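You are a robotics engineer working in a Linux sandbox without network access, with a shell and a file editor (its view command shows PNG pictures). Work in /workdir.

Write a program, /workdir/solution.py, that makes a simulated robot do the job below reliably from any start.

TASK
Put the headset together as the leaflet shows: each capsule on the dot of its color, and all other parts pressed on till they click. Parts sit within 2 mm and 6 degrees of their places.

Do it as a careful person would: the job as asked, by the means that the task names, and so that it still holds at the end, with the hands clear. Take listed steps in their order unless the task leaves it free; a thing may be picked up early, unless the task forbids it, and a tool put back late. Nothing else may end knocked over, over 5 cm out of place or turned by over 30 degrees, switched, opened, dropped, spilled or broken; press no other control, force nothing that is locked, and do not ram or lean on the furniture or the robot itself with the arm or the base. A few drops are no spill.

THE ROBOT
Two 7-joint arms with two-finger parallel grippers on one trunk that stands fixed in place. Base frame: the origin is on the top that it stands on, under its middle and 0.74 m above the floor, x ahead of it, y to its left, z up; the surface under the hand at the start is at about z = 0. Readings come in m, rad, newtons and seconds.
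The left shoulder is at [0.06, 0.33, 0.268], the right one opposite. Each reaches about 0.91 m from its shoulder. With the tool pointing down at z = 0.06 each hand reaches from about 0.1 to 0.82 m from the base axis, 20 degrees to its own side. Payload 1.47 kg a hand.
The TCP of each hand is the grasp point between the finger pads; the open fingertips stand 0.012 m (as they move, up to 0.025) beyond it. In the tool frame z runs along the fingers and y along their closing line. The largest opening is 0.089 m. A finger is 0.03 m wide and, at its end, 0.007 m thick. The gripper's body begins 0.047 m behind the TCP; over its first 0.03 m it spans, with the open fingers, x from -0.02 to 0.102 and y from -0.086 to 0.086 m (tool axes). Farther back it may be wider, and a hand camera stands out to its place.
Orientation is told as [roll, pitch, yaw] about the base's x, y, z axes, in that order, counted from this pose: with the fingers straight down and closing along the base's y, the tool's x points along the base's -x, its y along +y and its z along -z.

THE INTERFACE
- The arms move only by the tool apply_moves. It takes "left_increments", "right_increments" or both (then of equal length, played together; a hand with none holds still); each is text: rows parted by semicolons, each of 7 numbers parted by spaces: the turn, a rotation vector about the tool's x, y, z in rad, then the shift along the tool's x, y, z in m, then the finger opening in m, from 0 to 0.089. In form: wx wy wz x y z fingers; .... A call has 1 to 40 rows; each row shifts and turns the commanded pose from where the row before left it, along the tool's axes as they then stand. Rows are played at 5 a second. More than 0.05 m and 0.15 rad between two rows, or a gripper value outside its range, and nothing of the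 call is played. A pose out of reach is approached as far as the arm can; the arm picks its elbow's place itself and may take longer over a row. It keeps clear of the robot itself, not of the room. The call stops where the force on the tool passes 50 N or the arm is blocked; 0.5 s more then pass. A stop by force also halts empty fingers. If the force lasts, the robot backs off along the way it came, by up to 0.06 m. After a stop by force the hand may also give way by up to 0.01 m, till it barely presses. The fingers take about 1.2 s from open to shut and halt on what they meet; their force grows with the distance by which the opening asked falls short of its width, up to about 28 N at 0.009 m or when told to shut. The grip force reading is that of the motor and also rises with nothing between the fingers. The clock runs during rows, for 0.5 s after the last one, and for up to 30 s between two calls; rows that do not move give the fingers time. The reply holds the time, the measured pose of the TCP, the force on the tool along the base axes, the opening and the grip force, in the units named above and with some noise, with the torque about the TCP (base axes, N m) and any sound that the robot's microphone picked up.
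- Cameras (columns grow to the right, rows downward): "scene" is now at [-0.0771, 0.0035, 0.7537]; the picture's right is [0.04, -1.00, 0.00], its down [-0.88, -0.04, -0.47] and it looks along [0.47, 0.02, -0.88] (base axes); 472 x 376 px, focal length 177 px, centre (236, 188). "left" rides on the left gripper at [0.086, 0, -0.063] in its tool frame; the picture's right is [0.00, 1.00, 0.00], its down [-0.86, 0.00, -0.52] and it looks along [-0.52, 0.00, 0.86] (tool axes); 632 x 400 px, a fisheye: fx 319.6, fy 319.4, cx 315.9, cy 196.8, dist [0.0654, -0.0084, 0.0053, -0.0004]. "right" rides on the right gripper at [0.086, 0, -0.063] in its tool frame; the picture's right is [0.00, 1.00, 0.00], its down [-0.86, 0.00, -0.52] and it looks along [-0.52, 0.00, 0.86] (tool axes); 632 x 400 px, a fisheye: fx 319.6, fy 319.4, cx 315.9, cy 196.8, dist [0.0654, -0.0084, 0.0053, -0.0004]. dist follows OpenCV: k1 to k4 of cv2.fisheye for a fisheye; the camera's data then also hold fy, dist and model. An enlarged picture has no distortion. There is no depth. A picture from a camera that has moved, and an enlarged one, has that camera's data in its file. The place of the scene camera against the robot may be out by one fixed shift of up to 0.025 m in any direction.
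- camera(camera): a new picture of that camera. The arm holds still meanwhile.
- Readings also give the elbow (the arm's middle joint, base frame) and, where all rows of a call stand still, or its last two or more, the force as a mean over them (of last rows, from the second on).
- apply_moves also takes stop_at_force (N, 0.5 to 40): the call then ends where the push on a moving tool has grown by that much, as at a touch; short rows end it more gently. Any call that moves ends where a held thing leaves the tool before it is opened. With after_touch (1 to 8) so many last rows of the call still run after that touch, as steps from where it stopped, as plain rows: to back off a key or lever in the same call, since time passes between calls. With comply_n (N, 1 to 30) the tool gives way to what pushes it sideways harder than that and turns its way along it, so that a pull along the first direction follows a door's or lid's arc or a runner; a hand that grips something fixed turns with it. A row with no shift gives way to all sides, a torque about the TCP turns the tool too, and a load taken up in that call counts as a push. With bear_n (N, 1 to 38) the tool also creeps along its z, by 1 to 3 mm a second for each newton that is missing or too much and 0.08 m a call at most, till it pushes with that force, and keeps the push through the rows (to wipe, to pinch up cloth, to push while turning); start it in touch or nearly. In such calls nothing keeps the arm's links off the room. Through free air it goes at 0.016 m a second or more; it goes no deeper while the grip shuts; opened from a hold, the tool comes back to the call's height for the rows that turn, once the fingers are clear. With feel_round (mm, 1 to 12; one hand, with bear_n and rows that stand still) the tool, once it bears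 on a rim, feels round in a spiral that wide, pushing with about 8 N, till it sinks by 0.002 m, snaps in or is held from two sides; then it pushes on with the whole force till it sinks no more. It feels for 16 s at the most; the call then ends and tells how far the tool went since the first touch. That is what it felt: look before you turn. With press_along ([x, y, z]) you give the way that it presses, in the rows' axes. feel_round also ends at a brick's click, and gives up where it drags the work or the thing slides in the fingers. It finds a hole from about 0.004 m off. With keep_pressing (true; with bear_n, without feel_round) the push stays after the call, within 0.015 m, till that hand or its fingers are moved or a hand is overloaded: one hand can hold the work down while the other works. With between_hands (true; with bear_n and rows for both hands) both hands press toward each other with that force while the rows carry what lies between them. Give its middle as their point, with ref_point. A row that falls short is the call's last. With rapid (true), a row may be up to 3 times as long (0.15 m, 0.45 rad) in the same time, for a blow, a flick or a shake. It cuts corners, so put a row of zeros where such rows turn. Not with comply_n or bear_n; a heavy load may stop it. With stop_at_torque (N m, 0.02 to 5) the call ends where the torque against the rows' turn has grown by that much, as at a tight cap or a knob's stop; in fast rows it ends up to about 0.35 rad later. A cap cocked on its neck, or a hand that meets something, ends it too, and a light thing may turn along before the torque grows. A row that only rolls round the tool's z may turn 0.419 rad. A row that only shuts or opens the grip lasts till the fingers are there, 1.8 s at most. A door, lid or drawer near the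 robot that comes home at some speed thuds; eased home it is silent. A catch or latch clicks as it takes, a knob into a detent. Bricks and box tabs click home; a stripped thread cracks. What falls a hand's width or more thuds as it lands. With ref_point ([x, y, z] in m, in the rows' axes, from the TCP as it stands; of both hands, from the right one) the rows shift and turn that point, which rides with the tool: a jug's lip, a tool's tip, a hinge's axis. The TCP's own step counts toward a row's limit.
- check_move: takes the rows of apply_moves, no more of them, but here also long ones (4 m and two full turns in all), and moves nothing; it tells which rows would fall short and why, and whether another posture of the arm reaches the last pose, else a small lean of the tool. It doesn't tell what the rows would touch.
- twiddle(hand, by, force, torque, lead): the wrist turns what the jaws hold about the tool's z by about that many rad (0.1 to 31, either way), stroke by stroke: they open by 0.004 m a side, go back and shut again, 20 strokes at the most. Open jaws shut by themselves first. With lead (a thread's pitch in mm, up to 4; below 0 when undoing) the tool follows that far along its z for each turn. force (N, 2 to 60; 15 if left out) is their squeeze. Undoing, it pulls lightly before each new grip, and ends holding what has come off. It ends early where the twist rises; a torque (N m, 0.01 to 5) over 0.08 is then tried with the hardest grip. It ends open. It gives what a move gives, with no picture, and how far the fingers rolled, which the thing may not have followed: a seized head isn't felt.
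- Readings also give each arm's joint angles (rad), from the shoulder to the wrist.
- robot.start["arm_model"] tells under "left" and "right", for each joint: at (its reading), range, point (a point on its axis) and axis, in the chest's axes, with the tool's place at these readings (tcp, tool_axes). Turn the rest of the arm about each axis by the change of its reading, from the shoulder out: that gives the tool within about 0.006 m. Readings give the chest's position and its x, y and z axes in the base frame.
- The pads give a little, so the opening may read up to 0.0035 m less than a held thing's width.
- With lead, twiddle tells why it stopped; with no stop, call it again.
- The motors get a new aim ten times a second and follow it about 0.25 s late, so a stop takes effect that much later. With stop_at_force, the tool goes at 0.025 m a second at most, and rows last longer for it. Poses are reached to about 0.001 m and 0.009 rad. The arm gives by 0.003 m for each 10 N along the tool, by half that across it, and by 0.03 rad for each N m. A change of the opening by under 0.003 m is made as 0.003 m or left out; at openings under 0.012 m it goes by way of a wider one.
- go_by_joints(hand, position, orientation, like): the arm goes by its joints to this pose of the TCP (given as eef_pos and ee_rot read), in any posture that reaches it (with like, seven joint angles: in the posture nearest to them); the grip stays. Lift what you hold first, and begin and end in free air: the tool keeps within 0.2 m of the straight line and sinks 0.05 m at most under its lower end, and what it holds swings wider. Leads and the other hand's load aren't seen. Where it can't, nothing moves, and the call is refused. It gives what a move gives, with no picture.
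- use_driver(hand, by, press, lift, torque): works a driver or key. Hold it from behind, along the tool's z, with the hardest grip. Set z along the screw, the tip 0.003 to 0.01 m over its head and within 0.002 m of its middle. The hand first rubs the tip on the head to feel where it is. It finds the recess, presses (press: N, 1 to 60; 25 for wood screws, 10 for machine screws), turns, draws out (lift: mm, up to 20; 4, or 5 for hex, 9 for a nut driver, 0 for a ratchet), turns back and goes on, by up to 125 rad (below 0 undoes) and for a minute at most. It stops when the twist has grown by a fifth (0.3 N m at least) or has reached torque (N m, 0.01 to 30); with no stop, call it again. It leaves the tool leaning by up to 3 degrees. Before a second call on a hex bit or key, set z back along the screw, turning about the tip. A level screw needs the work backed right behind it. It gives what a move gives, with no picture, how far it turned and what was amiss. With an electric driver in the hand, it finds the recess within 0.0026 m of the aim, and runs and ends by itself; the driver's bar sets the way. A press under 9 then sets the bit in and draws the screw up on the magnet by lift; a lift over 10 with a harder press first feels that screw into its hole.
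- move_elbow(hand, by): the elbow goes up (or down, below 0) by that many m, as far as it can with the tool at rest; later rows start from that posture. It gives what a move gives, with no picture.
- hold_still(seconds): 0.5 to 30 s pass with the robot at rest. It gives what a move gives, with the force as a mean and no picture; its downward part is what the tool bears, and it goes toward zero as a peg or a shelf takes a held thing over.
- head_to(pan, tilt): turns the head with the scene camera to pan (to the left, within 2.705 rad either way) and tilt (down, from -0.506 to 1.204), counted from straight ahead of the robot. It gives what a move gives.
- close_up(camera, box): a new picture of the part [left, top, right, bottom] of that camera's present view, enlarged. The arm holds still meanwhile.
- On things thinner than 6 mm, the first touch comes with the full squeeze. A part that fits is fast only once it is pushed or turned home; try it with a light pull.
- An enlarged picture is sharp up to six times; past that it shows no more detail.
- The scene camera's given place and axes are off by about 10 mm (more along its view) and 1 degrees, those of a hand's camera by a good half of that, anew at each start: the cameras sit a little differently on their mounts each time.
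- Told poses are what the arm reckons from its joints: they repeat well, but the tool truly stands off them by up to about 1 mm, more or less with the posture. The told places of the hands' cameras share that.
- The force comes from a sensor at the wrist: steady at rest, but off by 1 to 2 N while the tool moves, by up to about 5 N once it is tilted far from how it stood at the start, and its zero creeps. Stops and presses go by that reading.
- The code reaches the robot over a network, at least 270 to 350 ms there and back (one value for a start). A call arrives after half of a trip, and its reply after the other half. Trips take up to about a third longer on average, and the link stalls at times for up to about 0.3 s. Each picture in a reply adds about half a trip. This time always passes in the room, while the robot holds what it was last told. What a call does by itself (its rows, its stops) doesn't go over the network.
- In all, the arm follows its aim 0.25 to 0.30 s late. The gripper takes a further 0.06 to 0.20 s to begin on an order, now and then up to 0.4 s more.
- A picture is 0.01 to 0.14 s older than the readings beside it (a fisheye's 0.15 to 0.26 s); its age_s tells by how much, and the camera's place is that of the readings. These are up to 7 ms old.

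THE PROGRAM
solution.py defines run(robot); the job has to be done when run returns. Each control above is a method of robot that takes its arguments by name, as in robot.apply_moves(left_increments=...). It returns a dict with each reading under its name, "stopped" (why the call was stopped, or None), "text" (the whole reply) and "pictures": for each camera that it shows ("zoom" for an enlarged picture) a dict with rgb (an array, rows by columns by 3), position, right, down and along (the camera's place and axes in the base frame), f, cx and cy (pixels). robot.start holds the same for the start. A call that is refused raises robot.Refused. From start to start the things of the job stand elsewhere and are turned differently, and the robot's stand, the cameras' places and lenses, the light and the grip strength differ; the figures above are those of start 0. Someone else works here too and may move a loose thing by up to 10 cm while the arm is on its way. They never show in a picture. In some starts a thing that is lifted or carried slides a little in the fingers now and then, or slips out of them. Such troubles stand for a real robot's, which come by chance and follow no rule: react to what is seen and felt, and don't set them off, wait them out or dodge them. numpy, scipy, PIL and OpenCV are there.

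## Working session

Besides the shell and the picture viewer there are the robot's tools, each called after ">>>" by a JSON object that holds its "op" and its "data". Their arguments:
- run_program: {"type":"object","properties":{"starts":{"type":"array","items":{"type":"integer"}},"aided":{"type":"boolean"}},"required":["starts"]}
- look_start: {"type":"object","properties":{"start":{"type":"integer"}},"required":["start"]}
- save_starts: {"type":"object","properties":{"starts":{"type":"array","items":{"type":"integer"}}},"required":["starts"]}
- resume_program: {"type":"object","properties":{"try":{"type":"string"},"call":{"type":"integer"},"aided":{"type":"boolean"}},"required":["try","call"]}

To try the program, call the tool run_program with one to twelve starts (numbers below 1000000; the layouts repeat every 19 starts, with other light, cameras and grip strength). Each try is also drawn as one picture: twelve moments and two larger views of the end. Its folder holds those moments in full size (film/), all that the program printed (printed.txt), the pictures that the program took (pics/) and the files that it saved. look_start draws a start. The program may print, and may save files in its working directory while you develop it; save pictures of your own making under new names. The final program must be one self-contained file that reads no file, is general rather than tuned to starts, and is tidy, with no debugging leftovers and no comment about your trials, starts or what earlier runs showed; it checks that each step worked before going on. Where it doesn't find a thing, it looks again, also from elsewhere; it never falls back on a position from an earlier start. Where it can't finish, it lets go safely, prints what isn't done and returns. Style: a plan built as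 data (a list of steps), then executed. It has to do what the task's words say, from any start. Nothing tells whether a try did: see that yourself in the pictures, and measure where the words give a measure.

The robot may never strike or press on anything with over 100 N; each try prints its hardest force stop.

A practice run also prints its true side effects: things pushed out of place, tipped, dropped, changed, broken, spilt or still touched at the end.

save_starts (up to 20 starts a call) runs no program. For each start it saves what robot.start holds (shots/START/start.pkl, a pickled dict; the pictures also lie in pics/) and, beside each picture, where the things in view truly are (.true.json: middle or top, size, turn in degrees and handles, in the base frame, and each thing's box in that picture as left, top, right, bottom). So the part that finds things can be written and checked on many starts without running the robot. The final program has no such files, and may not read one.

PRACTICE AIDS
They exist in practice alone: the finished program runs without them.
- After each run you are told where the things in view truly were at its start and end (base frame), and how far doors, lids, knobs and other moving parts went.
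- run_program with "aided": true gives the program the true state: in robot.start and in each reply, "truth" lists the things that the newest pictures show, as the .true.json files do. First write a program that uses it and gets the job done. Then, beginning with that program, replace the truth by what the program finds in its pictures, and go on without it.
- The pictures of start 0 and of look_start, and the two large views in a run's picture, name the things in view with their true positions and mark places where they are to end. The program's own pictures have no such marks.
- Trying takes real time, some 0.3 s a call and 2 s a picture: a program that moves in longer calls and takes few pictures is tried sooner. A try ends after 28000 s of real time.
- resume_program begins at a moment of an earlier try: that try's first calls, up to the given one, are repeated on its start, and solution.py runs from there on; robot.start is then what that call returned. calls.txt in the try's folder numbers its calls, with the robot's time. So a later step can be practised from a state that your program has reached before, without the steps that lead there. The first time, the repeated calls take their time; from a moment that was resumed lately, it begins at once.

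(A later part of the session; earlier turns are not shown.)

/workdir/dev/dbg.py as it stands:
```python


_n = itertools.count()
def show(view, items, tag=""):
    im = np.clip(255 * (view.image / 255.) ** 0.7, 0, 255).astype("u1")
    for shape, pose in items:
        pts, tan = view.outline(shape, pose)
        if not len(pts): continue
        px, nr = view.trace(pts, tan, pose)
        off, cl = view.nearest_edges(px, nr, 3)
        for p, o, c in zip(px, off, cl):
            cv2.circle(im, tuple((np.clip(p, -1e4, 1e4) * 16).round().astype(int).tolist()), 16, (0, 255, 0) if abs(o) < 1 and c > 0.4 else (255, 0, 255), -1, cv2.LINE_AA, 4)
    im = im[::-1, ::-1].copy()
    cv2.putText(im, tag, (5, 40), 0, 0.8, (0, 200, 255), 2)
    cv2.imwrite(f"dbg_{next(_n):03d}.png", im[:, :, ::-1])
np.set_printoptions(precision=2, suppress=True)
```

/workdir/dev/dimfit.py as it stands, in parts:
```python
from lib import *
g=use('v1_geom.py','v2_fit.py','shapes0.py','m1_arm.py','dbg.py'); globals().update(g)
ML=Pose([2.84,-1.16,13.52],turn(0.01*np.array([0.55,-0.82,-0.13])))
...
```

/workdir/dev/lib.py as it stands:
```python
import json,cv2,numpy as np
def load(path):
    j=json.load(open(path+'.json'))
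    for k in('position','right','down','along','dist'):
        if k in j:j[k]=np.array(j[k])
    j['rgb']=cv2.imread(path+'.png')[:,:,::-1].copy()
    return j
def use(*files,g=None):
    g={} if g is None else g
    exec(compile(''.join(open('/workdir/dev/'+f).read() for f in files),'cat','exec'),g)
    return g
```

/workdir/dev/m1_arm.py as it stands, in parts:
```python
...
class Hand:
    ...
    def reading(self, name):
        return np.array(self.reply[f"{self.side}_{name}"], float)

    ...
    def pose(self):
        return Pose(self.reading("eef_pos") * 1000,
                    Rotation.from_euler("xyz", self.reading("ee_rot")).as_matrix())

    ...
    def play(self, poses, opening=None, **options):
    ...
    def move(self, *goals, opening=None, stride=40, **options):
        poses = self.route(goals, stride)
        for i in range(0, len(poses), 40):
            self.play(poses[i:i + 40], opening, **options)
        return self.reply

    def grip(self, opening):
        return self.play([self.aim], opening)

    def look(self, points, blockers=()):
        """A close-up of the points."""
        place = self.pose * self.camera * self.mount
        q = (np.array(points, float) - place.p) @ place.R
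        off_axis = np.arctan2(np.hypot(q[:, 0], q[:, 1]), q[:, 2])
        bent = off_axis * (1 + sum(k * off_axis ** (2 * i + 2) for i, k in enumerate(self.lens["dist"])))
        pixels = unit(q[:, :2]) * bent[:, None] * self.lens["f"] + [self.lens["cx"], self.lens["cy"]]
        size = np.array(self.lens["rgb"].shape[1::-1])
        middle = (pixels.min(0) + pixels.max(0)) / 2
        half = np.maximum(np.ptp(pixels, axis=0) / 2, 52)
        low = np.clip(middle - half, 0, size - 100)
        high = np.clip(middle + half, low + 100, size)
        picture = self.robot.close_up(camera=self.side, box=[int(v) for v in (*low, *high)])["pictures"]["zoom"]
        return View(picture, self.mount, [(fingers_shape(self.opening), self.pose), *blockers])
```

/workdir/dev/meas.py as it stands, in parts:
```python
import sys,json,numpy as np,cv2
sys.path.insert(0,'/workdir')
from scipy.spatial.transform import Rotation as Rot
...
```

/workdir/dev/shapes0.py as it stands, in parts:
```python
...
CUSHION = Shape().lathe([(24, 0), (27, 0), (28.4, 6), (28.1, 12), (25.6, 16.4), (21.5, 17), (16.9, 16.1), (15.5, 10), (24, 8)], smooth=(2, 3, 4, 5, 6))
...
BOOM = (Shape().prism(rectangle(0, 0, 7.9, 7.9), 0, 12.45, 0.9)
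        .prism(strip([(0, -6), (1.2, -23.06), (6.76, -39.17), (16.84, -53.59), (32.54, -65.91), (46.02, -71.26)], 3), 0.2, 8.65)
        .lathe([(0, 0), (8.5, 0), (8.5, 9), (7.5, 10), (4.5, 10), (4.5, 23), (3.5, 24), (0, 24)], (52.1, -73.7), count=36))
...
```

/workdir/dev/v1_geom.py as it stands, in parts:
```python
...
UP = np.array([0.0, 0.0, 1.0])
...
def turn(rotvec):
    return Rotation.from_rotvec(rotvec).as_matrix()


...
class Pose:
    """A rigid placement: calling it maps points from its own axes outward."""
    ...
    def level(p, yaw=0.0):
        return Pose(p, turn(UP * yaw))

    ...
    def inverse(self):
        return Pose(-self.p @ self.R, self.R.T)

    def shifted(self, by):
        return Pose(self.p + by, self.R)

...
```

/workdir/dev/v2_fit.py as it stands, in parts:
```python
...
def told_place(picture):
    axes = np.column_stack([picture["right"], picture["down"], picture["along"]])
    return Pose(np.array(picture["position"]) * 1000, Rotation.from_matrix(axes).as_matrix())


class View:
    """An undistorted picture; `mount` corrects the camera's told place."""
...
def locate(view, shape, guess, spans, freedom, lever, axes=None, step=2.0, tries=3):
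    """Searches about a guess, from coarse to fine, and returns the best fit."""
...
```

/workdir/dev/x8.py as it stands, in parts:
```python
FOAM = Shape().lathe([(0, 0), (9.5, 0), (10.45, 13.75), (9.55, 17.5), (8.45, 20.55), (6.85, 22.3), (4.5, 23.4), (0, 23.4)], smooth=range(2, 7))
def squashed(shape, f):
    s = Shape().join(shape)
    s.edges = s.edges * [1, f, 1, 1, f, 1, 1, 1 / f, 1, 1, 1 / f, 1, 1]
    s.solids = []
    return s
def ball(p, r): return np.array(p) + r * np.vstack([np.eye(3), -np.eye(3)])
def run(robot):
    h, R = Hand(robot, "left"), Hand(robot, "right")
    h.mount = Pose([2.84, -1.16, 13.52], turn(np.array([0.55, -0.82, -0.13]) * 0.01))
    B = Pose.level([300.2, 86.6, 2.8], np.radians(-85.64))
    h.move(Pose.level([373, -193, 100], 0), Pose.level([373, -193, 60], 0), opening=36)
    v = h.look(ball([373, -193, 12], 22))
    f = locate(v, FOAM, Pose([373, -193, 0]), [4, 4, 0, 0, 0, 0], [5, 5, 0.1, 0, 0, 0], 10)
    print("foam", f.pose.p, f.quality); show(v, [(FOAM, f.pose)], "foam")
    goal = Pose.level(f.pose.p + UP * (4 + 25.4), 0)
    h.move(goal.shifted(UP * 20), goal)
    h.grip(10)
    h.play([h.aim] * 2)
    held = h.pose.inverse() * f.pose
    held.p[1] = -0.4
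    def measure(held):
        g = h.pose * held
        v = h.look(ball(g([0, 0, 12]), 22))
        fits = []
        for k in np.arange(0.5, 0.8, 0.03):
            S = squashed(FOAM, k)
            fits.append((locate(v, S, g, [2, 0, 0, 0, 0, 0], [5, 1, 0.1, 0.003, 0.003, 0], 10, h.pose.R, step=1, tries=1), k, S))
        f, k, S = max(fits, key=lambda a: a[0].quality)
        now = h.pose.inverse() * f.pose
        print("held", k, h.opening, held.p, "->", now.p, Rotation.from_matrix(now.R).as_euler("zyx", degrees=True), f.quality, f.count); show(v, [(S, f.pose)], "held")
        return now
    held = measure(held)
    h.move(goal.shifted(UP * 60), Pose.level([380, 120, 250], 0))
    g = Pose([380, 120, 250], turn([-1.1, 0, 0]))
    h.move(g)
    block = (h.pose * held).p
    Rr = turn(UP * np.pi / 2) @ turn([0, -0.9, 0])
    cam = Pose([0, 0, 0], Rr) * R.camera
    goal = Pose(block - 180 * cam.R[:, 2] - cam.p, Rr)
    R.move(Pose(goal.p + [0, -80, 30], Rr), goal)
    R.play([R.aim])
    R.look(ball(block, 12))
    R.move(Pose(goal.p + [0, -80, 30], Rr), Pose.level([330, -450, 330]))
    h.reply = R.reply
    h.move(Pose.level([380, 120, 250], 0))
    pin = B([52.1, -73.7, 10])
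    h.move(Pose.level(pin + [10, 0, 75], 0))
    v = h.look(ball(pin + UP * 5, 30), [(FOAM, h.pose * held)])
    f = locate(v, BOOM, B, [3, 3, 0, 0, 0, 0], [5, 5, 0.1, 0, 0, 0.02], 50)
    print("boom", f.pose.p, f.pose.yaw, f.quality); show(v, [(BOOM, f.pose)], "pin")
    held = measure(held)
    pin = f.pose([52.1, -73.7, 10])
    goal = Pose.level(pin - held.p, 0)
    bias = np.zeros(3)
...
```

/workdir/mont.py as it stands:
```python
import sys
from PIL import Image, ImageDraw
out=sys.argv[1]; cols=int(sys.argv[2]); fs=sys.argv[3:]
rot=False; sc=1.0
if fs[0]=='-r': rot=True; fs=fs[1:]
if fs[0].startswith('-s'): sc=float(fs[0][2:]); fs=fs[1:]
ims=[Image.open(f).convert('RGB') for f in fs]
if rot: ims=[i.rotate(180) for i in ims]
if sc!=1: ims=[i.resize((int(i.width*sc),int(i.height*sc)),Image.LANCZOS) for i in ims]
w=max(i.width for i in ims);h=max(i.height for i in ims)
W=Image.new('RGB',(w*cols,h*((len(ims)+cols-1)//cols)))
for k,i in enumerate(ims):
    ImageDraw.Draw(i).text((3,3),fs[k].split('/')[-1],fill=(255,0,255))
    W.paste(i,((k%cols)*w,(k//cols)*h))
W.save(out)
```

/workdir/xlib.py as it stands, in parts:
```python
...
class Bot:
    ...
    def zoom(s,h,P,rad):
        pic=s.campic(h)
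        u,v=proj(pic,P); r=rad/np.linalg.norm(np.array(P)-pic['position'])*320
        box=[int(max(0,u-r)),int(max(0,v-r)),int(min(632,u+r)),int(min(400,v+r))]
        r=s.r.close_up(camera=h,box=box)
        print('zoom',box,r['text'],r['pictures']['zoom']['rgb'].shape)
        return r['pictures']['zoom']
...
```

View /tmp/m.png

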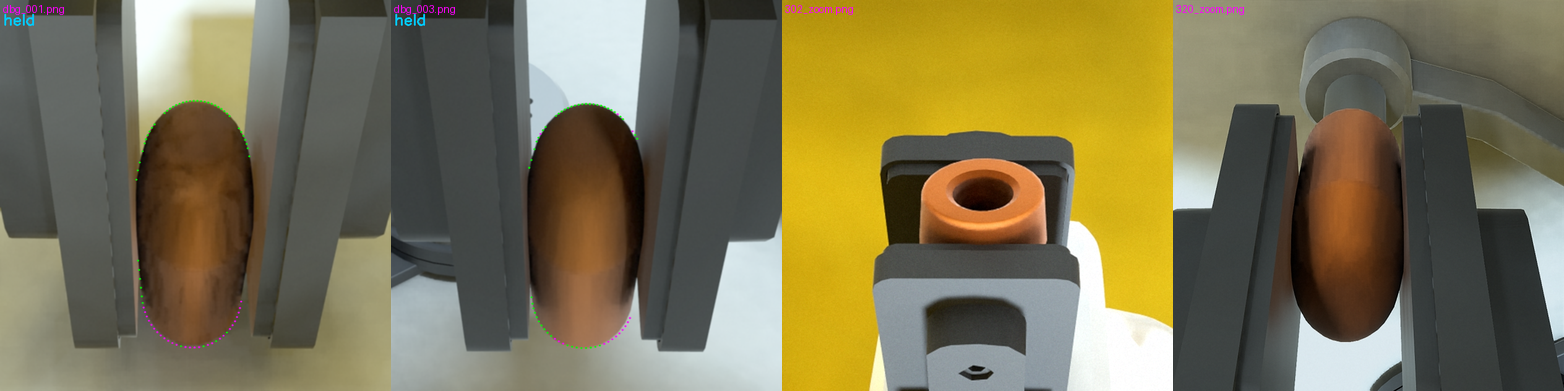

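```bash
cd /workdir/dev; python3 - <<'E'
s=open('m1_arm.py').read()
s=s.replace('''        picture = self.robot.close_up(camera=self.side, box=[int(v) for v in (*low, *high)])["pictures"]["zoom"]
''','''        before = self.pose
        self.reply = self.robot.close_up(camera=self.side, box=[int(v) for v in (*low, *high)])
        picture = self.reply["pictures"]["zoom"]
        print("   look: moved", self.pose.p - before.p, "cam-tcp", told_place(picture).p - self.pose([-86, 0, 63]), picture.get("age_s"))
''')
open('m1_arm.py','w').write(s)
s=open('x8.py').read()
head=s[:s.index('def run')]
open('x9.py','w').write(head+'''
def run(robot):
    h = Hand(robot, "left")
    h.asked = 10
    h.mount = Pose([2.84, -1.16, 13.52], turn(np.array([0.55, -0.82, -0.13]) * 0.01))
    B = Pose.level([300.2, 86.6, 2.8], np.radians(-85.64))
    held = Pose([0.48, -0.4, -29.65])
    def measure(held):
        g = h.pose * held
        v = h.look(ball(g([0, 0, 12]), 22))
        g = h.pose * held
        S = squashed(FOAM, 0.7)
        f = locate(v, S, g, [2, 0, 0, 0, 0, 0], [5, 1, 0.1, 0.003, 0.003, 0], 10, h.pose.R, step=1, tries=1)
        now = h.pose.inverse() * f.pose
        print("held", h.opening, held.p, "->", now.p, Rotation.from_matrix(now.R).as_euler("zyx", degrees=True), f.quality, f.count); show(v, [(S, f.pose)], "held")
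        return now
    pin = B([52.1, -73.7, 10])
    for off, wiggle in (((0, 0), 0), ((-1.0, 0), 0), ((0, 1.0), 0), ((-1.4, 0), 1)):
        h.move(Pose.level(pin + [10, 0, 75], 0))
        h.move(Pose.level(pin + [10, 0, 75], 0))
        v = h.look(ball(pin + UP * 5, 30), [(FOAM, h.pose * held)])
        f = locate(v, BOOM, B, [3, 3, 0, 0, 0, 0], [5, 5, 0.1, 0, 0, 0.02], 50)
        print("boom", f.pose.p, f.pose.yaw, f.quality); show(v, [(BOOM, f.pose)], "pin")
        held = measure(held)
        pin = f.pose([52.1, -73.7, 10])
        goal = Pose.level(pin - held.p + [*off, 0], 0)
        bias = np.zeros(3)
        for _ in range(4):
            h.move(goal.shifted(bias + UP * 28), goal.shifted(bias + UP * 16), stride=4)
            e = (h.pose.p - goal.p) * [1, 1, 0]
            if np.linalg.norm(e) < 0.3: break
            bias = bias - e
        for k in range(18):
            if wiggle: h.play([Pose.level(h.aim.p - UP * 0.5 * (i + 1), a) for i, a in enumerate((0.1, -0.04, -0.1))] + [Pose.level(h.aim.p - UP * 1.5, 0)])
            else: h.play([h.aim.shifted(-UP * 1.5)] * 2)
            z = ((h.pose * held).p - pin)
            print("  foam", z)
            if "heard" in h.reply or h.reading("ft_force")[2] > (6 if z[2] > 6 else 14) or (z[2] < 4 and not wiggle): break
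        h.look(ball(pin + UP * 12, 25))
''')
E
cat v1_geom.py v2_fit.py shapes0.py m1_arm.py dbg.py x9.py > ../solution.py; tail -22 ../runs/016_start0/calls.txt | head -14
```

```text
252 392.9 s apply_moves
253 395.5 s apply_moves
254 399.6 s apply_moves
255 400.7 s apply_moves
256 401.0 s close_up
257 405.6 s apply_moves
258 408.1 s apply_moves
259 410.1 s apply_moves
260 410.5 s close_up
261 411.4 s close_up
262 414.6 s apply_moves
263 417.0 s apply_moves
264 419.3 s apply_moves
265 420.6 s apply_moves
```

>>> {"op": "resume_program", "data": {"try": "016_start0", "call": 259}}

```text
start 0: the program crashed; ended at 414 s after 4 calls; force stops 0; side effects: hs windscreen is still touched; picture: runs/017_start0/film.png
truly, at the start (base frame, m): headset frame middle [0.395, 0.019, 0.009], turned -89.0 degrees; blue speaker capsule middle [0.187, -0.134, 0.009], turned 113.0 degrees; red speaker capsule middle [0.255, 0.237, 0.009], turned 66.0 degrees; speaker grille middle [0.327, -0.118, 0.008], turned 78.0 degrees; ear cushion middle [0.335, 0.202, 0.008], turned -130.0 degrees; speaker grille middle [0.48, -0.251, 0.008], turned -62.0 degrees; ear cushion middle [0.16, -0.242, 0.008], turned -151.0 degrees; microphone boom middle [0.5, 0.349, 0.012], turned -83.0 degrees; foam windscreen middle [0.373, -0.193, 0.012], turned 4.0 degrees; headset leaflet middle [0.622, 0.022, 0.133], turned -90.0 degrees
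truly, at the end (base frame, m): headset frame middle [0.394, 0.016, 0.009], turned -87.0 degrees; speaker grille middle [0.332, -0.046, 0.018], turned 77.0 degrees; ear cushion middle [0.332, -0.046, 0.027], turned -144.0 degrees; speaker grille middle [0.328, 0.054, 0.018], turned -61.0 degrees; ear cushion middle [0.16, -0.242, 0.008], turned -151.0 degrees; microphone boom middle [0.264, 0.058, 0.015], turned -86.0 degrees; foam windscreen middle [0.24, 0.028, 0.07], turned 6.0 degrees; headset leaflet middle [0.622, 0.022, 0.133], turned -90.0 degrees
  411.7 left p[241.   28.   87.8] err[ 0.3 -1.   0. ] tilt0.002 F[-0.1  0.   0.3] T[-0.01 -0.01  0.  ] w13.7 g7.8 
  412.8 left p[241.1  28.1  87.8] err[ 0.4 -0.9  0. ] tilt0.002 F[ 0.  -0.1  0.3] T[0.01 0.   0.  ] w13.7 g7.8 
Traceback (most recent call last):
  File "solution.py", line 562, in run
    v = h.look(ball(pin + UP * 5, 30), [(FOAM, h.pose * held)])
  File "solution.py", line 515, in look
    print("   look: moved", self.pose.p - before.p, "cam-tcp", told_place(picture).p - self.pose([-86, 0, 63]), picture.get("age_s"))
                            ^^^^^^^^^
  File "solution.py", line 430, in pose
    return Pose(self.reading("eef_pos") * 1000,
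                ~~~~~~~~~~~~^^^^^^^^^^^
  File "solution.py", line 426, in reading
    return np.array(self.reply[f"{self.side}_{name}"], float)
                    ~~~~~~~~~~^^^^^^^^^^^^^^^^^^^^^^^
KeyError: 'left_eef_pos'
```

```bash
cd /workdir; cat runs/017_start0/printed.txt | cut -c1-150 | head -60
```

```text
  411.7 left p[241.   28.   87.8] err[ 0.3 -1.   0. ] tilt0.002 F[-0.1  0.   0.3] T[-0.01 -0.01  0.  ] w13.7 g7.8 
  412.8 left p[241.1  28.1  87.8] err[ 0.4 -0.9  0. ] tilt0.002 F[ 0.  -0.1  0.3] T[0.01 0.   0.  ] w13.7 g7.8 
Traceback (most recent call last):
  File "solution.py", line 562, in run
    v = h.look(ball(pin + UP * 5, 30), [(FOAM, h.pose * held)])
  File "solution.py", line 515, in look
    print("   look: moved", self.pose.p - before.p, "cam-tcp", told_place(picture).p - self.pose([-86, 0, 63]), picture.get("age_s"))
                            ^^^^^^^^^
  File "solution.py", line 430, in pose
    return Pose(self.reading("eef_pos") * 1000,
                ~~~~~~~~~~~~^^^^^^^^^^^
  File "solution.py", line 426, in reading
    return np.array(self.reply[f"{self.side}_{name}"], float)
                    ~~~~~~~~~~^^^^^^^^^^^^^^^^^^^^^^^
KeyError: 'left_eef_pos'
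```

```bash
cd /workdir/dev; python3 - <<'E'
from dimfit import *
import glob,pickle
for f in sorted(glob.glob('../runs/016_start0/pics/*zoom.json'))+sorted(glob.glob('../runs/017_start0/pics/*zoom.json')):
    j=json.load(open(f)); print(f[-13:],np.array(j['position'])*1000-[-86,0,63],{k:v for k,v in j.items() if k not in('position','right','down','along','f','cx','cy')})
for s in range(6):
    d=pickle.load(open(f'../shots/{s}/start.pkl','rb'))
    for side in('left','right'):
        P=Pose(np.array(d[side+'_eef_pos'])*1000,Rotation.from_euler('xyz',d[side+'_ee_rot']).as_matrix())
        c=P.inverse()*told_place(d['pictures'][side]); print(s,side,c.p,Rotation.from_matrix(c.R).as_euler('zyx',degrees=True))
E
grep -v foam ../runs/016_start0/printed.txt | cut -c1-70 | head -20
```

```text
288_zoom.json [283.2  79.4  89.5] {'age_s': 0.193}
292_zoom.json [ 373.5 -193.3   59.7] {'age_s': 0.194}
296_zoom.json [ 374.6 -193.1   29.6] {'age_s': 0.179}
302_zoom.json [467.2 -83.2 196.6] {'age_s': 0.236}
306_zoom.json [242.   30.   87.9] {'age_s': 0.2}
307_zoom.json [242.  30.  88.] {'age_s': 0.177}
320_zoom.json [230.7  27.2  51.3] {'age_s': 0.191}
310_zoom.json [241.9  27.   87.8] {'age_s': 0.171}
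0 left [-85.6  -0.5  62.9] [ -89.98   31.11 -179.99]
0 right [-86.6   0.3  64.2] [ -89.98   31.12 -179.98]
1 left [-86.03   0.54  63.03] [ -89.94   31.11 -179.97]
1 right [-86.13  -0.37  64.43] [ -89.95   31.16 -179.97]
2 left [-85.2    0.13  62.8 ] [-90.09  31.16 180.  ]
2 right [-86.8   -0.03  64.3 ] [ -90.04   31.17 -179.99]
3 left [-87.1   -0.07  63.1 ] [ -90.1    31.13 -179.99]
3 right [-85.93  -0.09  64.03] [-89.95  31.14 179.97]
4 left [-85.65   0.52  62.96] [ -90.02   31.21 -179.9 ]
4 right [-86.1   -0.37  63.9 ] [ -90.06   31.2  -179.93]
5 left [-86.5   -0.67  63.  ] [-90.04  31.17 179.98]
5 right [-85.97   0.57  64.37] [-90.    31.14 179.96]
  383.5 left p[ 372.4 -192.5   59.4] err[-0.6  0.5 -0.6] tilt0.004 F[ 
  385.6 left p[ 374.1 -192.3   29.5] err[0.  0.8 0.1] tilt0.003 F[-0.1
  387.3 left p[ 373.8 -192.3   29.5] err[-0.3  0.8  0.1] tilt0.002 F[-
  388.6 left p[ 373.8 -192.3   29.6] err[-0.3  0.8  0.2] tilt0.002 F[-
held 0.6800000000000002 13.700000000000001 [  0.31  -0.4  -29.63] -> [
  392.9 left p[380.1 121.3 249.9] err[ 0.1  1.3 -0.1] tilt0.002 F[0.3 
  395.5 left p[380.3 120.7 249.2] err[ 0.3  0.7 -0.8] tilt1.102 F[-0.2
  399.6 right p[382.   19.5 287.1] err[ 0.7 -0.2 -0. ] tilt0.901 F[-0.
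  400.7 right p[382.   19.5 287.1] err[ 0.7 -0.2 -0. ] tilt0.903 F[-0.
  405.6 right p[ 330.  -450.5  329.6] err[ 0.  -0.5 -0.4] tilt0.005 F[
  408.1 left p[380.1 120.2 249.7] err[ 0.1  0.2 -0.3] tilt0.000 F[ 0.1
  410.1 left p[241.   30.3  87.5] err[ 0.3  1.3 -0.3] tilt0.003 F[ 0.4
boom [300.2   87.06   2.84] -1.492137487132913 0.7926985250088119
held 0.7100000000000002 13.299999999999999 [  0.48  -0.39 -29.65] -> [
  414.6 left p[229.9  30.4  58.5] err[0.8 0.6 0. ] tilt0.000 F[-0.1 -0
  417.0 left p[228.9  30.1  58.4] err[ 0.5  0.9 -0.1] tilt0.002 F[-0.2
  419.3 left p[229.3  29.9  58.2] err[ 0.7  1.  -0.3] tilt0.002 F[-0.1
  420.6 left p[229.5  29.8  57.5] err[0.9 0.9 0.5] tilt0.000 F[-0.1 -0
  421.8 left p[229.4  29.7  55.7] err[0.8 0.8 0.2] tilt0.003 F[-0.1 -0
  423.1 left p[229.4  29.5  54.5] err[0.8 0.6 0.5] tilt0.002 F[-0.3 -0
```

```bash
cd /workdir; python3 mont.py /tmp/m.png 2 runs/016_start0/dbg_00[13].png; cat runs/016_start0/pics/{296,307}_zoom.json | tr -d ' \n'
```

```text
{"position":[0.2886,-0.1931,0.0926],"right":[-0.004,1.0,0.001],"down":[0.8573,0.0028,0.5147],"along":[0.5147,0.003,-0.8573],"f":1369.4,"cx":346.7,"cy":-182.2,"age_s":0.179}{"position":[0.156,0.03,0.151],"right":[-0.0008,1.0,-0.0006],"down":[0.8568,0.001,0.5158],"along":[0.5158,-0.0002,-0.8568],"f":1368.1,"cx":346.4,"cy":-186.9,"age_s":0.177}
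```

View /tmp/m.png

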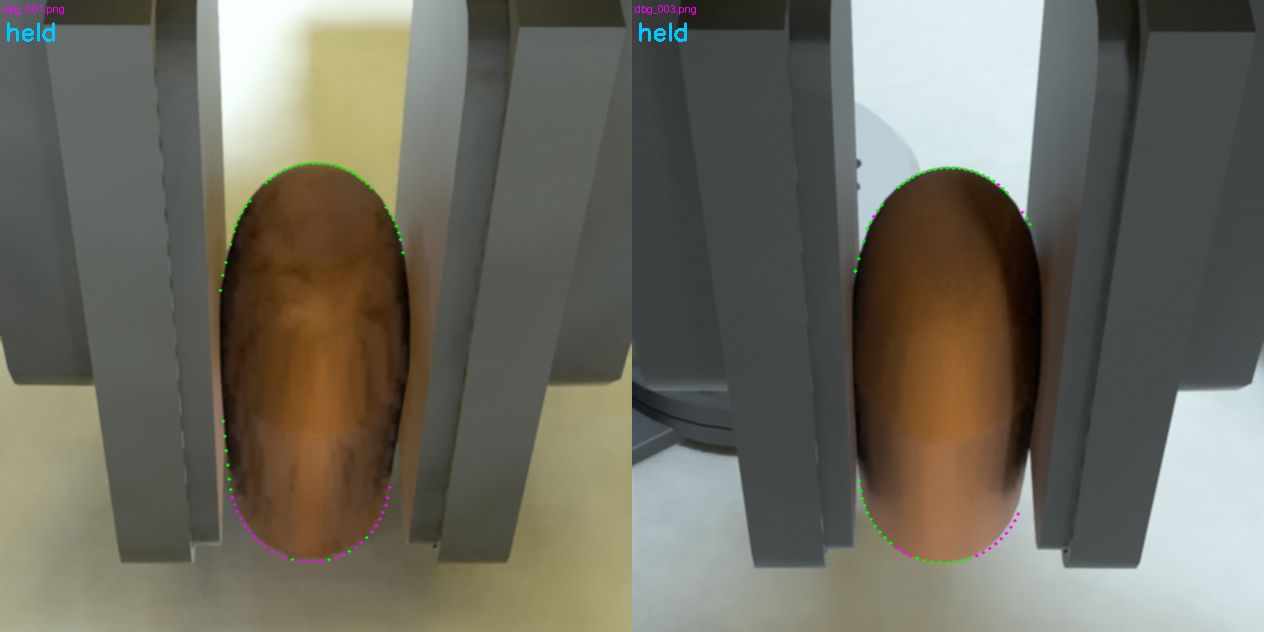

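```bash
cd /workdir/dev; python3 - <<'E'
from dimfit import *
src=open('x8.py').read(); exec(src[:src.index('def run')])
CAM=Pose([-86,0,63],Rotation.from_euler('zyx',[-90,31.15,180],degrees=True).as_matrix())
for n in (296,307):
    pic=load(f'../runs/016_start0/pics/{n}_zoom'); v=View(pic,ML)
    H=v.told*CAM.inverse(); print(H.p,Rotation.from_matrix(H.R).as_rotvec()*1000)
    for k in (0.68,0.71):
        S=squashed(FOAM,k)
        f=locate(v,S,H*Pose([-0.5,0.4,-29.65]),[2,0,0,0,0,0],[5,1,0.1,0.003,0.003,0],10,H.R,step=1,tries=1)
        print(n,k,(H.inverse()*f.pose).p,f.quality,f.pose.p)
E
```

```text
[ 374.41 -192.69   29.34] [1.06 2.98 3.97]
296 0.68 [  0.27   0.23 -29.64] 0.36385159616493423 [ 374.59 -192.43   -0.3 ]
296 0.71 [  0.37   0.27 -29.65] 0.5346926994142566 [ 374.69 -192.39   -0.3 ]
[241.89  30.03  87.85] [-0.64  1.78  0.78]
307 0.68 [  0.47   0.12 -29.65] 0.5250987436794582 [242.3   30.13  58.19]
307 0.71 [  0.55   0.2  -29.66] 0.597923694592157 [242.39  30.21  58.19]
```

```bash
cd /workdir/dev; python3 - <<'E'
s=open('m1_arm.py').read()
a=s.index('        before = self.pose'); b=s.index('        return View(picture')
s=s[:a]+'''        picture = self.robot.close_up(camera=self.side, box=[int(v) for v in (*low, *high)])["pictures"]["zoom"]
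'''+s[b:]
open('m1_arm.py','w').write(s)
s=open('x9.py').read()
s=s.replace("held = Pose([0.48, -0.4, -29.65])","held = Pose([1.4, -0.4, -29.65])")
s=s.replace("(((0, 0), 0), ((-1.0, 0), 0), ((0, 1.0), 0), ((-1.4, 0), 1))","(((0, 0), 0), ((0.8, 0), 0), ((-0.8, 0), 0), ((0, 0.8), 0), ((0, 0), 1))")
s=s.replace('''        h.look(ball(pin + UP * 12, 25))
''','''        h.look(ball(pin + UP * 12, 25))
        if "heard" in h.reply: break
''')
s=s.replace('''            print("  foam", z)''','''            print("  foam", z, h.reading("ft_force"), file=sys.stderr)''').replace("def run","import sys\ndef run")
open('x9.py','w').write(s)
E
cat v1_geom.py v2_fit.py shapes0.py m1_arm.py dbg.py x9.py > ../solution.py
```

```text
(no output)
```

>>> {"op": "resume_program", "data": {"try": "016_start0", "call": 259}}

```text
start 0: the program ran to its end; ended at 523 s after 76 calls; force stops 0; side effects: hs windscreen is still touched; picture: runs/018_start0/film.png
truly, at the start (base frame, m): headset frame middle [0.395, 0.019, 0.009], turned -89.0 degrees; blue speaker capsule middle [0.187, -0.134, 0.009], turned 113.0 degrees; red speaker capsule middle [0.255, 0.237, 0.009], turned 66.0 degrees; speaker grille middle [0.327, -0.118, 0.008], turned 78.0 degrees; ear cushion middle [0.335, 0.202, 0.008], turned -130.0 degrees; speaker grille middle [0.48, -0.251, 0.008], turned -62.0 degrees; ear cushion middle [0.16, -0.242, 0.008], turned -151.0 degrees; microphone boom middle [0.5, 0.349, 0.012], turned -83.0 degrees; foam windscreen middle [0.373, -0.193, 0.012], turned 4.0 degrees; headset leaflet middle [0.622, 0.022, 0.133], turned -90.0 degrees
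truly, at the end (base frame, m): headset frame middle [0.39, 0.014, 0.013], turned -89.0 degrees; speaker grille middle [0.327, -0.046, 0.019], turned 76.0 degrees; ear cushion middle [0.326, -0.046, 0.028], turned -146.0 degrees; speaker grille middle [0.325, 0.054, 0.019], turned -63.0 degrees; ear cushion middle [0.16, -0.242, 0.008], turned -151.0 degrees; microphone boom middle [0.261, 0.059, 0.014], turned -87.0 degrees; foam windscreen middle [0.226, 0.032, 0.034], turned 21.0 degrees; headset leaflet middle [0.622, 0.022, 0.133], turned -90.0 degrees
.7 g7.5 
  foam [ 0.26  0.3  10.57] [-0.4 -0.3  2.4]
  492.9 left p[228.1  30.7  52.2] err[ 0.3 -2.1  1.2] tilt0.004 F[-0.5  0.   4. ] T[ 0.02 -0.03  0.01] w13.7 g7.2 
  foam [ 0.2  -0.4   9.67] [-0.5  0.   4. ]
  494.2 left p[228.3  30.6  51.9] err[ 0.5 -2.2  2.4] tilt0.004 F[-0.8  0.6  6.8] T[0.04 0.02 0.  ] w13.7 g8.1 
  foam [ 0.4  -0.5   9.37] [-0.8  0.6  6.8]
  496.0 left p[237.8  29.4  87.5] err[-0.7 -1.2 -0.3] tilt0.003 F[-0.2 -0.1 -0.2] T[ 0.02 -0.04  0.  ] w13.7 g7.3 
  497.1 left p[238.1  29.2  87.6] err[-0.4 -1.4 -0.2] tilt0.002 F[-0.2 -0.1 -0.1] T[ 0.01 -0.03  0.  ] w13.7 g6.9 
boom [298.32  88.27   2.82] -1.5240422595580272 0.7729048368314348
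held 13.700000000000001 [  0.62  -0.45 -29.71] -> [  0.48  -0.19 -29.73] [ 0.   -0.04  0.04] 0.5457893779035509 69
  501.5 left p[226.7  31.8  58.6] err[ 0.  -1.2  0. ] tilt0.002 F[ 0.  -0.2  0.3] T[0.03 0.   0.01] w13.7 g7.8 
  503.8 left p[227.   33.2  58.4] err[ 0.4 -0.9 -0.2] tilt0.003 F[-0.1 -0.2  0.2] T[ 0.02 -0.01  0.  ] w13.7 g7.3 
  506.1 left p[226.6  32.2  58.6] err[ 0.3 -1.7  0. ] tilt0.002 F[-0.2 -0.1  0.2] T[ 0.01 -0.02  0.  ] w13.7 g7.2 
  508.4 left p[226.3  33.4  58.7] err[-0.  -1.3  0.1] tilt0.002 F[-0.2 -0.2  0.3] T[ 0.03 -0.04  0.  ] w13.7 g7.5 
  510.3 left p[226.2  33.3  56.7] err[-0.1 -1.4 -0.4] tilt0.003 F[-0.1 -0.2  0.2] T[ 0.02 -0.02  0.  ] w13.7 g7.3 
  foam [-0.46  0.24 14.15] [-0.1 -0.2  0.2]
  512.0 left p[226.1  33.4  55.2] err[-0.2 -1.3 -0.4] tilt0.002 F[-0.2 -0.3  0.1] T[ 0.04 -0.04  0.  ] w13.7 g7.8 
  foam [-0.56  0.37 12.65] [-0.2 -0.3  0.1]
  513.8 left p[226.2  33.1  54.2] err[-0.1 -1.6  0.1] tilt0.004 F[-0.4 -0.1  0.2] T[ 0.   -0.06  0.01] w13.7 g7.7 
  foam [-0.52  0.04 11.65] [-0.4 -0.1  0.2]
  515.5 left p[226.2  33.5  52.6] err[-0.1 -1.2  0. ] tilt0.006 F[ 0.2 -0.5  1. ] T[ 0.01 -0.03  0.  ] w13.7 g7.1 
  foam [-0.52  0.35 10.05] [ 0.2 -0.5  1. ]
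  517.2 left p[225.8  33.5  51.1] err[-0.5 -1.2  0. ] tilt0.004 F[-0.3 -0.2  1.2] T[0.01 0.   0.  ] w13.7 g6.9 
  foam [-0.92  0.44  8.55] [-0.3 -0.2  1.2]
  518.9 left p[226.3  33.3  50.1] err[-0.  -1.4  0.5] tilt0.004 F[-0.2  0.   1.6] T[ 0.03 -0.02  0.  ] w13.7 g7.5 
  foam [-0.45  0.24  7.55] [-0.2  0.   1.6]
  520.6 left p[226.5  32.7  49.5] err[ 0.2 -2.   1.4] tilt0.004 F[-0.4 -0.1  4.2] T[0.02 0.   0.  ] w13.7 g7.3 
  foam [-0.07 -0.36  6.95] [-0.4 -0.1  4.2]
  522.3 left p[226.7  32.2  49. ] err[ 0.4 -2.5  2.4] tilt0.007 F[-1.4  2.4 10.5] T[0.08 0.03 0.  ] w13.7 g7.9 
  foam [ 0.04 -0.98  6.45] [-1.4  2.4 10.5]
```

```bash
cd /workdir; grep -v " left p" runs/018_start0/printed.txt | cut -c1-150 | head -80; grep -c heard runs/018_start0/printed.txt
```

```text
boom [299.74  86.6    2.81] -1.4942395749471802 0.7898582425860611
held 13.700000000000001 [  1.4   -0.4  -29.65] -> [  0.67  -0.39 -29.66] [-0.   -0.01  0.01] 0.46134467185752004 70
  foam [-0.13 -0.05 14.42] [ 0.  -0.2  0.4]
  foam [-0.13 -0.41 13.72] [ 0.  -0.2  0.6]
  foam [-0.29 -0.71 12.12] [-0.4 -0.4  1.3]
  foam [-0.13 -0.31 10.82] [-0.3  0.   1.3]
  foam [ 0.11 -0.71  9.82] [-0.7  1.   4.6]
  foam [ 0.41 -1.21  9.62] [-1.4  0.9  7.1]
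boom [298.71  86.84   2.82] -1.496519978987006 0.7834418875142704
held 13.700000000000001 [  0.67  -0.39 -29.66] -> [  0.57  -0.43 -29.68] [-0.   -0.01  0.03] 0.504526009855636 69
  foam [ 1.73 -0.15 15.01] [-0.2 -0.3  0.5]
  foam [ 1.43 -0.45 13.21] [-0.3 -0.1  0.9]
  foam [ 1.33 -0.25 12.61] [-0.6 -0.4  1.4]
  foam [ 1.33 -0.65 10.31] [-0.5 -0.4  1.4]
  foam [ 1.43 -0.75 10.01] [-0.6  0.2  3.3]
  foam [ 1.47 -1.29  9.31] [-1.8  2.   9.1]
boom [299.49  86.55   2.81] -1.503096803792749 0.8024539486172707
held 13.700000000000001 [  0.57  -0.43 -29.68] -> [  0.69  -0.63 -29.69] [-0.   -0.02  0.06] 0.477719038544136 70
  foam [-0.89  0.23 14.5 ] [-0.1 -0.2  0.4]
  foam [-0.99  0.3  13.7 ] [-0.2 -0.2  1.2]
  foam [-0.89  0.03 11.5 ] [-0.3 -0.4  1.5]
  foam [-0.99 -0.4  10.3 ] [-0.2 -0.2  1.7]
  foam [-0.69 -0.57 10.  ] [-0.2  0.5  3.4]
  foam [-0.49 -0.9   9.4 ] [0.1 1.4 6.9]
boom [298.75  87.18   2.82] -1.50806277907453 0.7909623983021248
held 13.700000000000001 [  0.69  -0.63 -29.69] -> [  0.62  -0.45 -29.71] [-0.   -0.03  0.08] 0.5150459351898807 71
  foam [-0.04  0.73 15.07] [ 0.  -0.1  0.4]
  foam [ 0.06  0.4  13.37] [-0.4 -0.5  1.2]
  foam [ 0.    0.53 12.27] [-0.5 -0.3  1.4]
  foam [ 0.26  0.3  10.57] [-0.4 -0.3  2.4]
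  foam [ 0.2  -0.4   9.67] [-0.5  0.   4. ]
  foam [ 0.4  -0.5   9.37] [-0.8  0.6  6.8]
boom [298.32  88.27   2.82] -1.5240422595580272 0.7729048368314348
held 13.700000000000001 [  0.62  -0.45 -29.71] -> [  0.48  -0.19 -29.73] [ 0.   -0.04  0.04] 0.5457893779035509 69
  foam [-0.46  0.24 14.15] [-0.1 -0.2  0.2]
  foam [-0.56  0.37 12.65] [-0.2 -0.3  0.1]
  foam [-0.52  0.04 11.65] [-0.4 -0.1  0.2]
  foam [-0.52  0.35 10.05] [ 0.2 -0.5  1. ]
  foam [-0.92  0.44  8.55] [-0.3 -0.2  1.2]
  foam [-0.45  0.24  7.55] [-0.2  0.   1.6]
  foam [-0.07 -0.36  6.95] [-0.4 -0.1  4.2]
  foam [ 0.04 -0.98  6.45] [-1.4  2.4 10.5]
0
```

```bash
cd /workdir; ls runs/018_start0/pics | grep png | tr '\n' ' '; python3 mont.py /tmp/m.png 4 -r -s0.62 $(ls runs/018_start0/pics/*zoom.png | sed -n '3p;4p;6p;7p;12p;13p;15p;16p'); ls runs/018_start0/film
```

```text
308_left.png 311_zoom.png 312_zoom.png 323_zoom.png 326_zoom.png 327_zoom.png 338_zoom.png 342_zoom.png 343_zoom.png 353_zoom.png 356_zoom.png 357_zoom.png 369_zoom.png 372_zoom.png 373_zoom.png 387_zoom.png 00_408s.png
01_408s.png
02_430s.png
03_430s.png
04_454s.png
05_454s.png
06_480s.png
07_480s.png
08_506s.png
09_506s.png
10_523s.png
11_523s.png
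```

View /tmp/m.png

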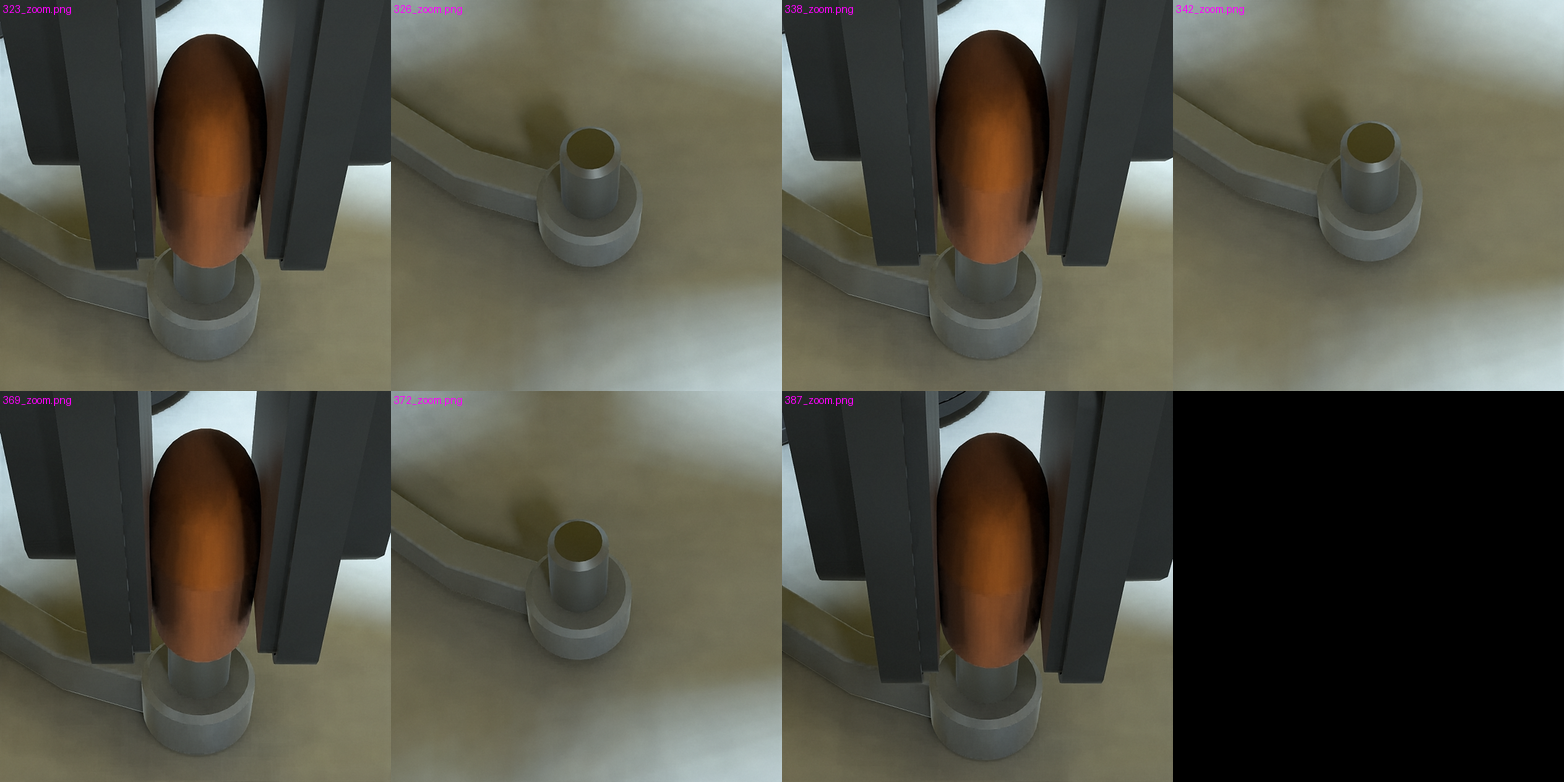

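```bash
cd /workdir/dev
python3 - <<'E'
s=open('x8.py').read()
head=s[:s.index('def run')]
open('x10.py','w').write(head+'''
def run(robot):
    h = Hand(robot, "left")
    h.mount = Pose([2.84, -1.16, 13.52], turn(np.array([0.55, -0.82, -0.13]) * 0.01))
    B = Pose.level([300.2, 86.6, 2.8], np.radians(-85.64))
    h.move(Pose.level([373, -193, 100], 0), Pose.level([373, -193, 60], 0), opening=36)
    v = h.look(ball([373, -193, 12], 22))
    f = locate(v, FOAM, Pose([373, -193, 0]), [4, 4, 0, 0, 0, 0], [5, 5, 0.1, 0, 0, 0], 10)
    print("foam", f.pose.p, f.quality); show(v, [(FOAM, f.pose)], "foam")
    goal = Pose.level(f.pose.p + UP * (4 + 25.4), 0)
    h.move(goal.shifted(UP * 20), goal)
    h.grip(19.5)
    h.play([h.aim] * 2)
    held = h.pose.inverse() * f.pose
    held.p[1] = -0.4
    def measure(held):
        g = h.pose * held
        v = h.look(ball(g([0, 0, 12]), 22))
        fits = []
        for k in np.arange(0.88, 1.01, 0.02):
            S = squashed(FOAM, k)
            fits.append((locate(v, S, g, [2, 0, 0, 0, 0, 0], [5, 1, 0.1, 0.003, 0.003, 0], 10, h.pose.R, step=1, tries=1), k, S))
        f, k, S = max(fits, key=lambda a: a[0].quality)
        now = h.pose.inverse() * f.pose
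        print("held", k, h.opening, held.p, "->", now.p, Rotation.from_matrix(now.R).as_euler("zyx", degrees=True), f.quality, f.count); show(v, [(S, f.pose)], "held")
        return now
    held = measure(held)
    pin = B([52.1, -73.7, 10])
    h.move(goal.shifted(UP * 60), Pose.level(pin + [10, 0, 75], 0))
    v = h.look(ball(pin + UP * 5, 30), [(FOAM, h.pose * held)])
    f = locate(v, BOOM, B, [3, 3, 0, 0, 0, 0], [5, 5, 0.1, 0, 0, 0.02], 50)
    print("boom", f.pose.p, f.pose.yaw, f.quality); show(v, [(BOOM, f.pose)], "pin")
    held = measure(held)
    pin = f.pose([52.1, -73.7, 10])
    goal = Pose.level(pin - held.p, 0)
    bias = np.zeros(3)
    for _ in range(4):
        h.move(goal.shifted(bias + UP * 28), goal.shifted(bias + UP * 16), stride=4)
        e = (h.pose.p - goal.p) * [1, 1, 0]
        if np.linalg.norm(e) < 0.3: break
        bias = bias - e
    for _ in range(18):
        h.play([h.aim.shifted(-UP * 1.5)] * 2)
        z = (h.pose * held).p - pin
        print("  foam", z)
        if "heard" in h.reply or h.reading("ft_force")[2] > 1.1 or z[2] < 0: break
    h.look(ball(pin + UP * 12, 25))
    h.grip(22.5)
    h.play([h.aim] * 2)
    h.look(ball(pin + UP * 12, 25))
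    h.grip(28)
    h.move(goal.shifted(UP * 45))
    h.look(ball(pin + UP * 12, 25))
    h.grip(0)
    h.move(Pose.level(pin + UP * (23.4 + 24.4 + 14), 0), stride=5)
    for _ in range(25):
        h.play([h.aim.shifted(-UP * 1.5)] * 2)
        print("  top", h.pose.p - pin - UP * 24.4)
        if "heard" in h.reply or h.reading("ft_force")[2] > 22: break
    h.move(goal.shifted(UP * 50))
    h.move(goal.shifted(UP * 50), opening=40)
    h.look(ball(pin + UP * 12, 25))
''')
E
cat v1_geom.py v2_fit.py shapes0.py m1_arm.py dbg.py x10.py > ../solution.py
```

```text
(no output)
```

>>> {"op": "resume_program", "data": {"try": "014_start0", "call": 243}}

```text
start 0: the program ran to its end; ended at 449 s after 50 calls; force stops 0; side effects: none; picture: runs/019_start0/film.png
truly, at the start (base frame, m): headset frame middle [0.395, 0.019, 0.009], turned -89.0 degrees; blue speaker capsule middle [0.187, -0.134, 0.009], turned 113.0 degrees; red speaker capsule middle [0.255, 0.237, 0.009], turned 66.0 degrees; speaker grille middle [0.327, -0.118, 0.008], turned 78.0 degrees; ear cushion middle [0.335, 0.202, 0.008], turned -130.0 degrees; speaker grille middle [0.48, -0.251, 0.008], turned -62.0 degrees; ear cushion middle [0.16, -0.242, 0.008], turned -151.0 degrees; microphone boom middle [0.5, 0.349, 0.012], turned -83.0 degrees; foam windscreen middle [0.373, -0.193, 0.012], turned 4.0 degrees; headset leaflet middle [0.622, 0.022, 0.133], turned -90.0 degrees
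truly, at the end (base frame, m): headset frame middle [0.393, 0.015, 0.009], turned -88.0 degrees; speaker grille middle [0.331, -0.046, 0.018], turned 77.0 degrees; ear cushion middle [0.331, -0.046, 0.027], turned -145.0 degrees; speaker grille middle [0.328, 0.054, 0.018], turned -62.0 degrees; ear cushion middle [0.16, -0.242, 0.008], turned -151.0 degrees; microphone boom middle [0.264, 0.059, 0.015], turned -86.0 degrees; foam windscreen middle [0.229, 0.03, 0.025], turned 9.0 degrees; headset leaflet middle [0.622, 0.022, 0.133], turned -90.0 degrees
8 left p[228.9  29.6  40.7] err[ 0.3 -0.   0.2] tilt0.003 F[-0.1 -0.2  0.3] T[ 0.03 -0.01  0.01] w22.2 g0.1 
  424.8 left p[228.9  29.6  40.7] err[ 0.3 -0.   0.2] tilt0.003 F[-0.1 -0.3  0.3] T[ 0.04 -0.02  0.  ] w28.5 g0.0 
  426.1 left p[228.5  30.4  88. ] err[-0.1  0.5  0.5] tilt0.002 F[ 0.1 -0.6  0.3] T[0.08 0.02 0.  ] w28.5 g0.0 
  428.5 left p[228.4  29.8  87.9] err[-0.2 -0.1  0.4] tilt0.003 F[ 0.1 -0.3  0.2] T[0.04 0.02 0.  ] w0.0 g22.6 
  430.0 left p[231.1  29.5  74.9] err[0.5 0.4 0.3] tilt0.004 F[-0.1 -0.2  0.3] T[ 0.02 -0.02  0.  ] w0.0 g22.7 
  431.3 left p[231.   29.5  74. ] err[0.4 0.4 0.9] tilt0.003 F[-0.2 -0.3  0.4] T[ 0.04 -0.03  0.  ] w0.0 g22.6 
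  top [ 0.4   0.37 36.76]
  432.7 left p[230.2  29.   71.9] err[-0.4 -0.1  0.3] tilt0.003 F[ 0.  -0.1  0.5] T[0.01 0.   0.  ] w0.0 g22.6 
  top [-0.4  -0.13 34.66]
  434.0 left p[230.1  29.2  70.8] err[-0.5  0.1  0.7] tilt0.003 F[ 0.  -0.1  0.2] T[0.01 0.   0.  ] w0.0 g22.5 
  top [-0.5   0.07 33.56]
  435.3 left p[230.5  29.   69.2] err[-0.1 -0.1  0.6] tilt0.002 F[-0.1 -0.3  0.3] T[ 0.03 -0.01  0.  ] w0.0 g23.1 
  top [-0.1  -0.13 31.96]
  436.6 left p[230.6  29.2  67. ] err[ 0.   0.1 -0.1] tilt0.003 F[-0.2 -0.2  0.3] T[ 0.03 -0.04  0.  ] w0.0 g22.8 
  top [ 0.    0.07 29.76]
  437.9 left p[230.2  29.2  66. ] err[-0.4  0.1  0.4] tilt0.003 F[ 0.  -0.2  0.3] T[ 0.03 -0.01  0.01] w0.0 g22.6 
  top [-0.4   0.07 28.76]
  439.3 left p[230.2  29.3  64.9] err[-0.4  0.2  0.8] tilt0.003 F[-0.1 -0.2  0.3] T[ 0.02 -0.02  0.  ] w0.0 g22.0 
  top [-0.4   0.17 27.66]
  440.6 left p[230.4  28.9  62.7] err[-0.2 -0.2  0.1] tilt0.002 F[-0.3 -0.3  0.3] T[ 0.05 -0.05  0.  ] w0.0 g22.2 
  top [-0.2  -0.23 25.46]
  441.9 left p[230.5  28.9  62. ] err[-0.1 -0.2  0.9] tilt0.002 F[-0.1 -0.3  1. ] T[ 0.04 -0.03  0.  ] w0.0 g22.9 
  top [-0.1  -0.23 24.76]
  443.2 left p[230.4  28.8  60.4] err[-0.2 -0.3  0.8] tilt0.003 F[-0.7 -0.5  1.6] T[ 0.04 -0.01  0.  ] w0.0 g22.3 
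  top [-0.2  -0.33 23.16]
  444.5 left p[230.2  29.3  59.1] err[-0.4  0.2  1. ] tilt0.003 F[-0.6 -0.8  2.2] T[ 0.02 -0.01  0.01] w0.0 g22.5 
  top [-0.4   0.17 21.86]
  445.8 left p[229.9  29.2  57.9] err[-0.7  0.1  1.3] tilt0.004 F[-1.2  0.1  5. ] T[0.06 0.02 0.02] w0.0 g22.6  heard: snap ('heard', 'snap')
  top [-0.7   0.07 20.66]
  446.9 left p[228.3  29.6  92.7] err[-0.3 -0.3  0.2] tilt0.002 F[-0.3 -0.4  0.2] T[ 0.06 -0.04  0.  ] w0.0 g23.0 
  448.7 left p[228.4  29.6  92.6] err[-0.2 -0.3  0.1] tilt0.003 F[-0.3 -0.3  0. ] T[ 0.04 -0.04  0.  ] w40.2 g0.0
```

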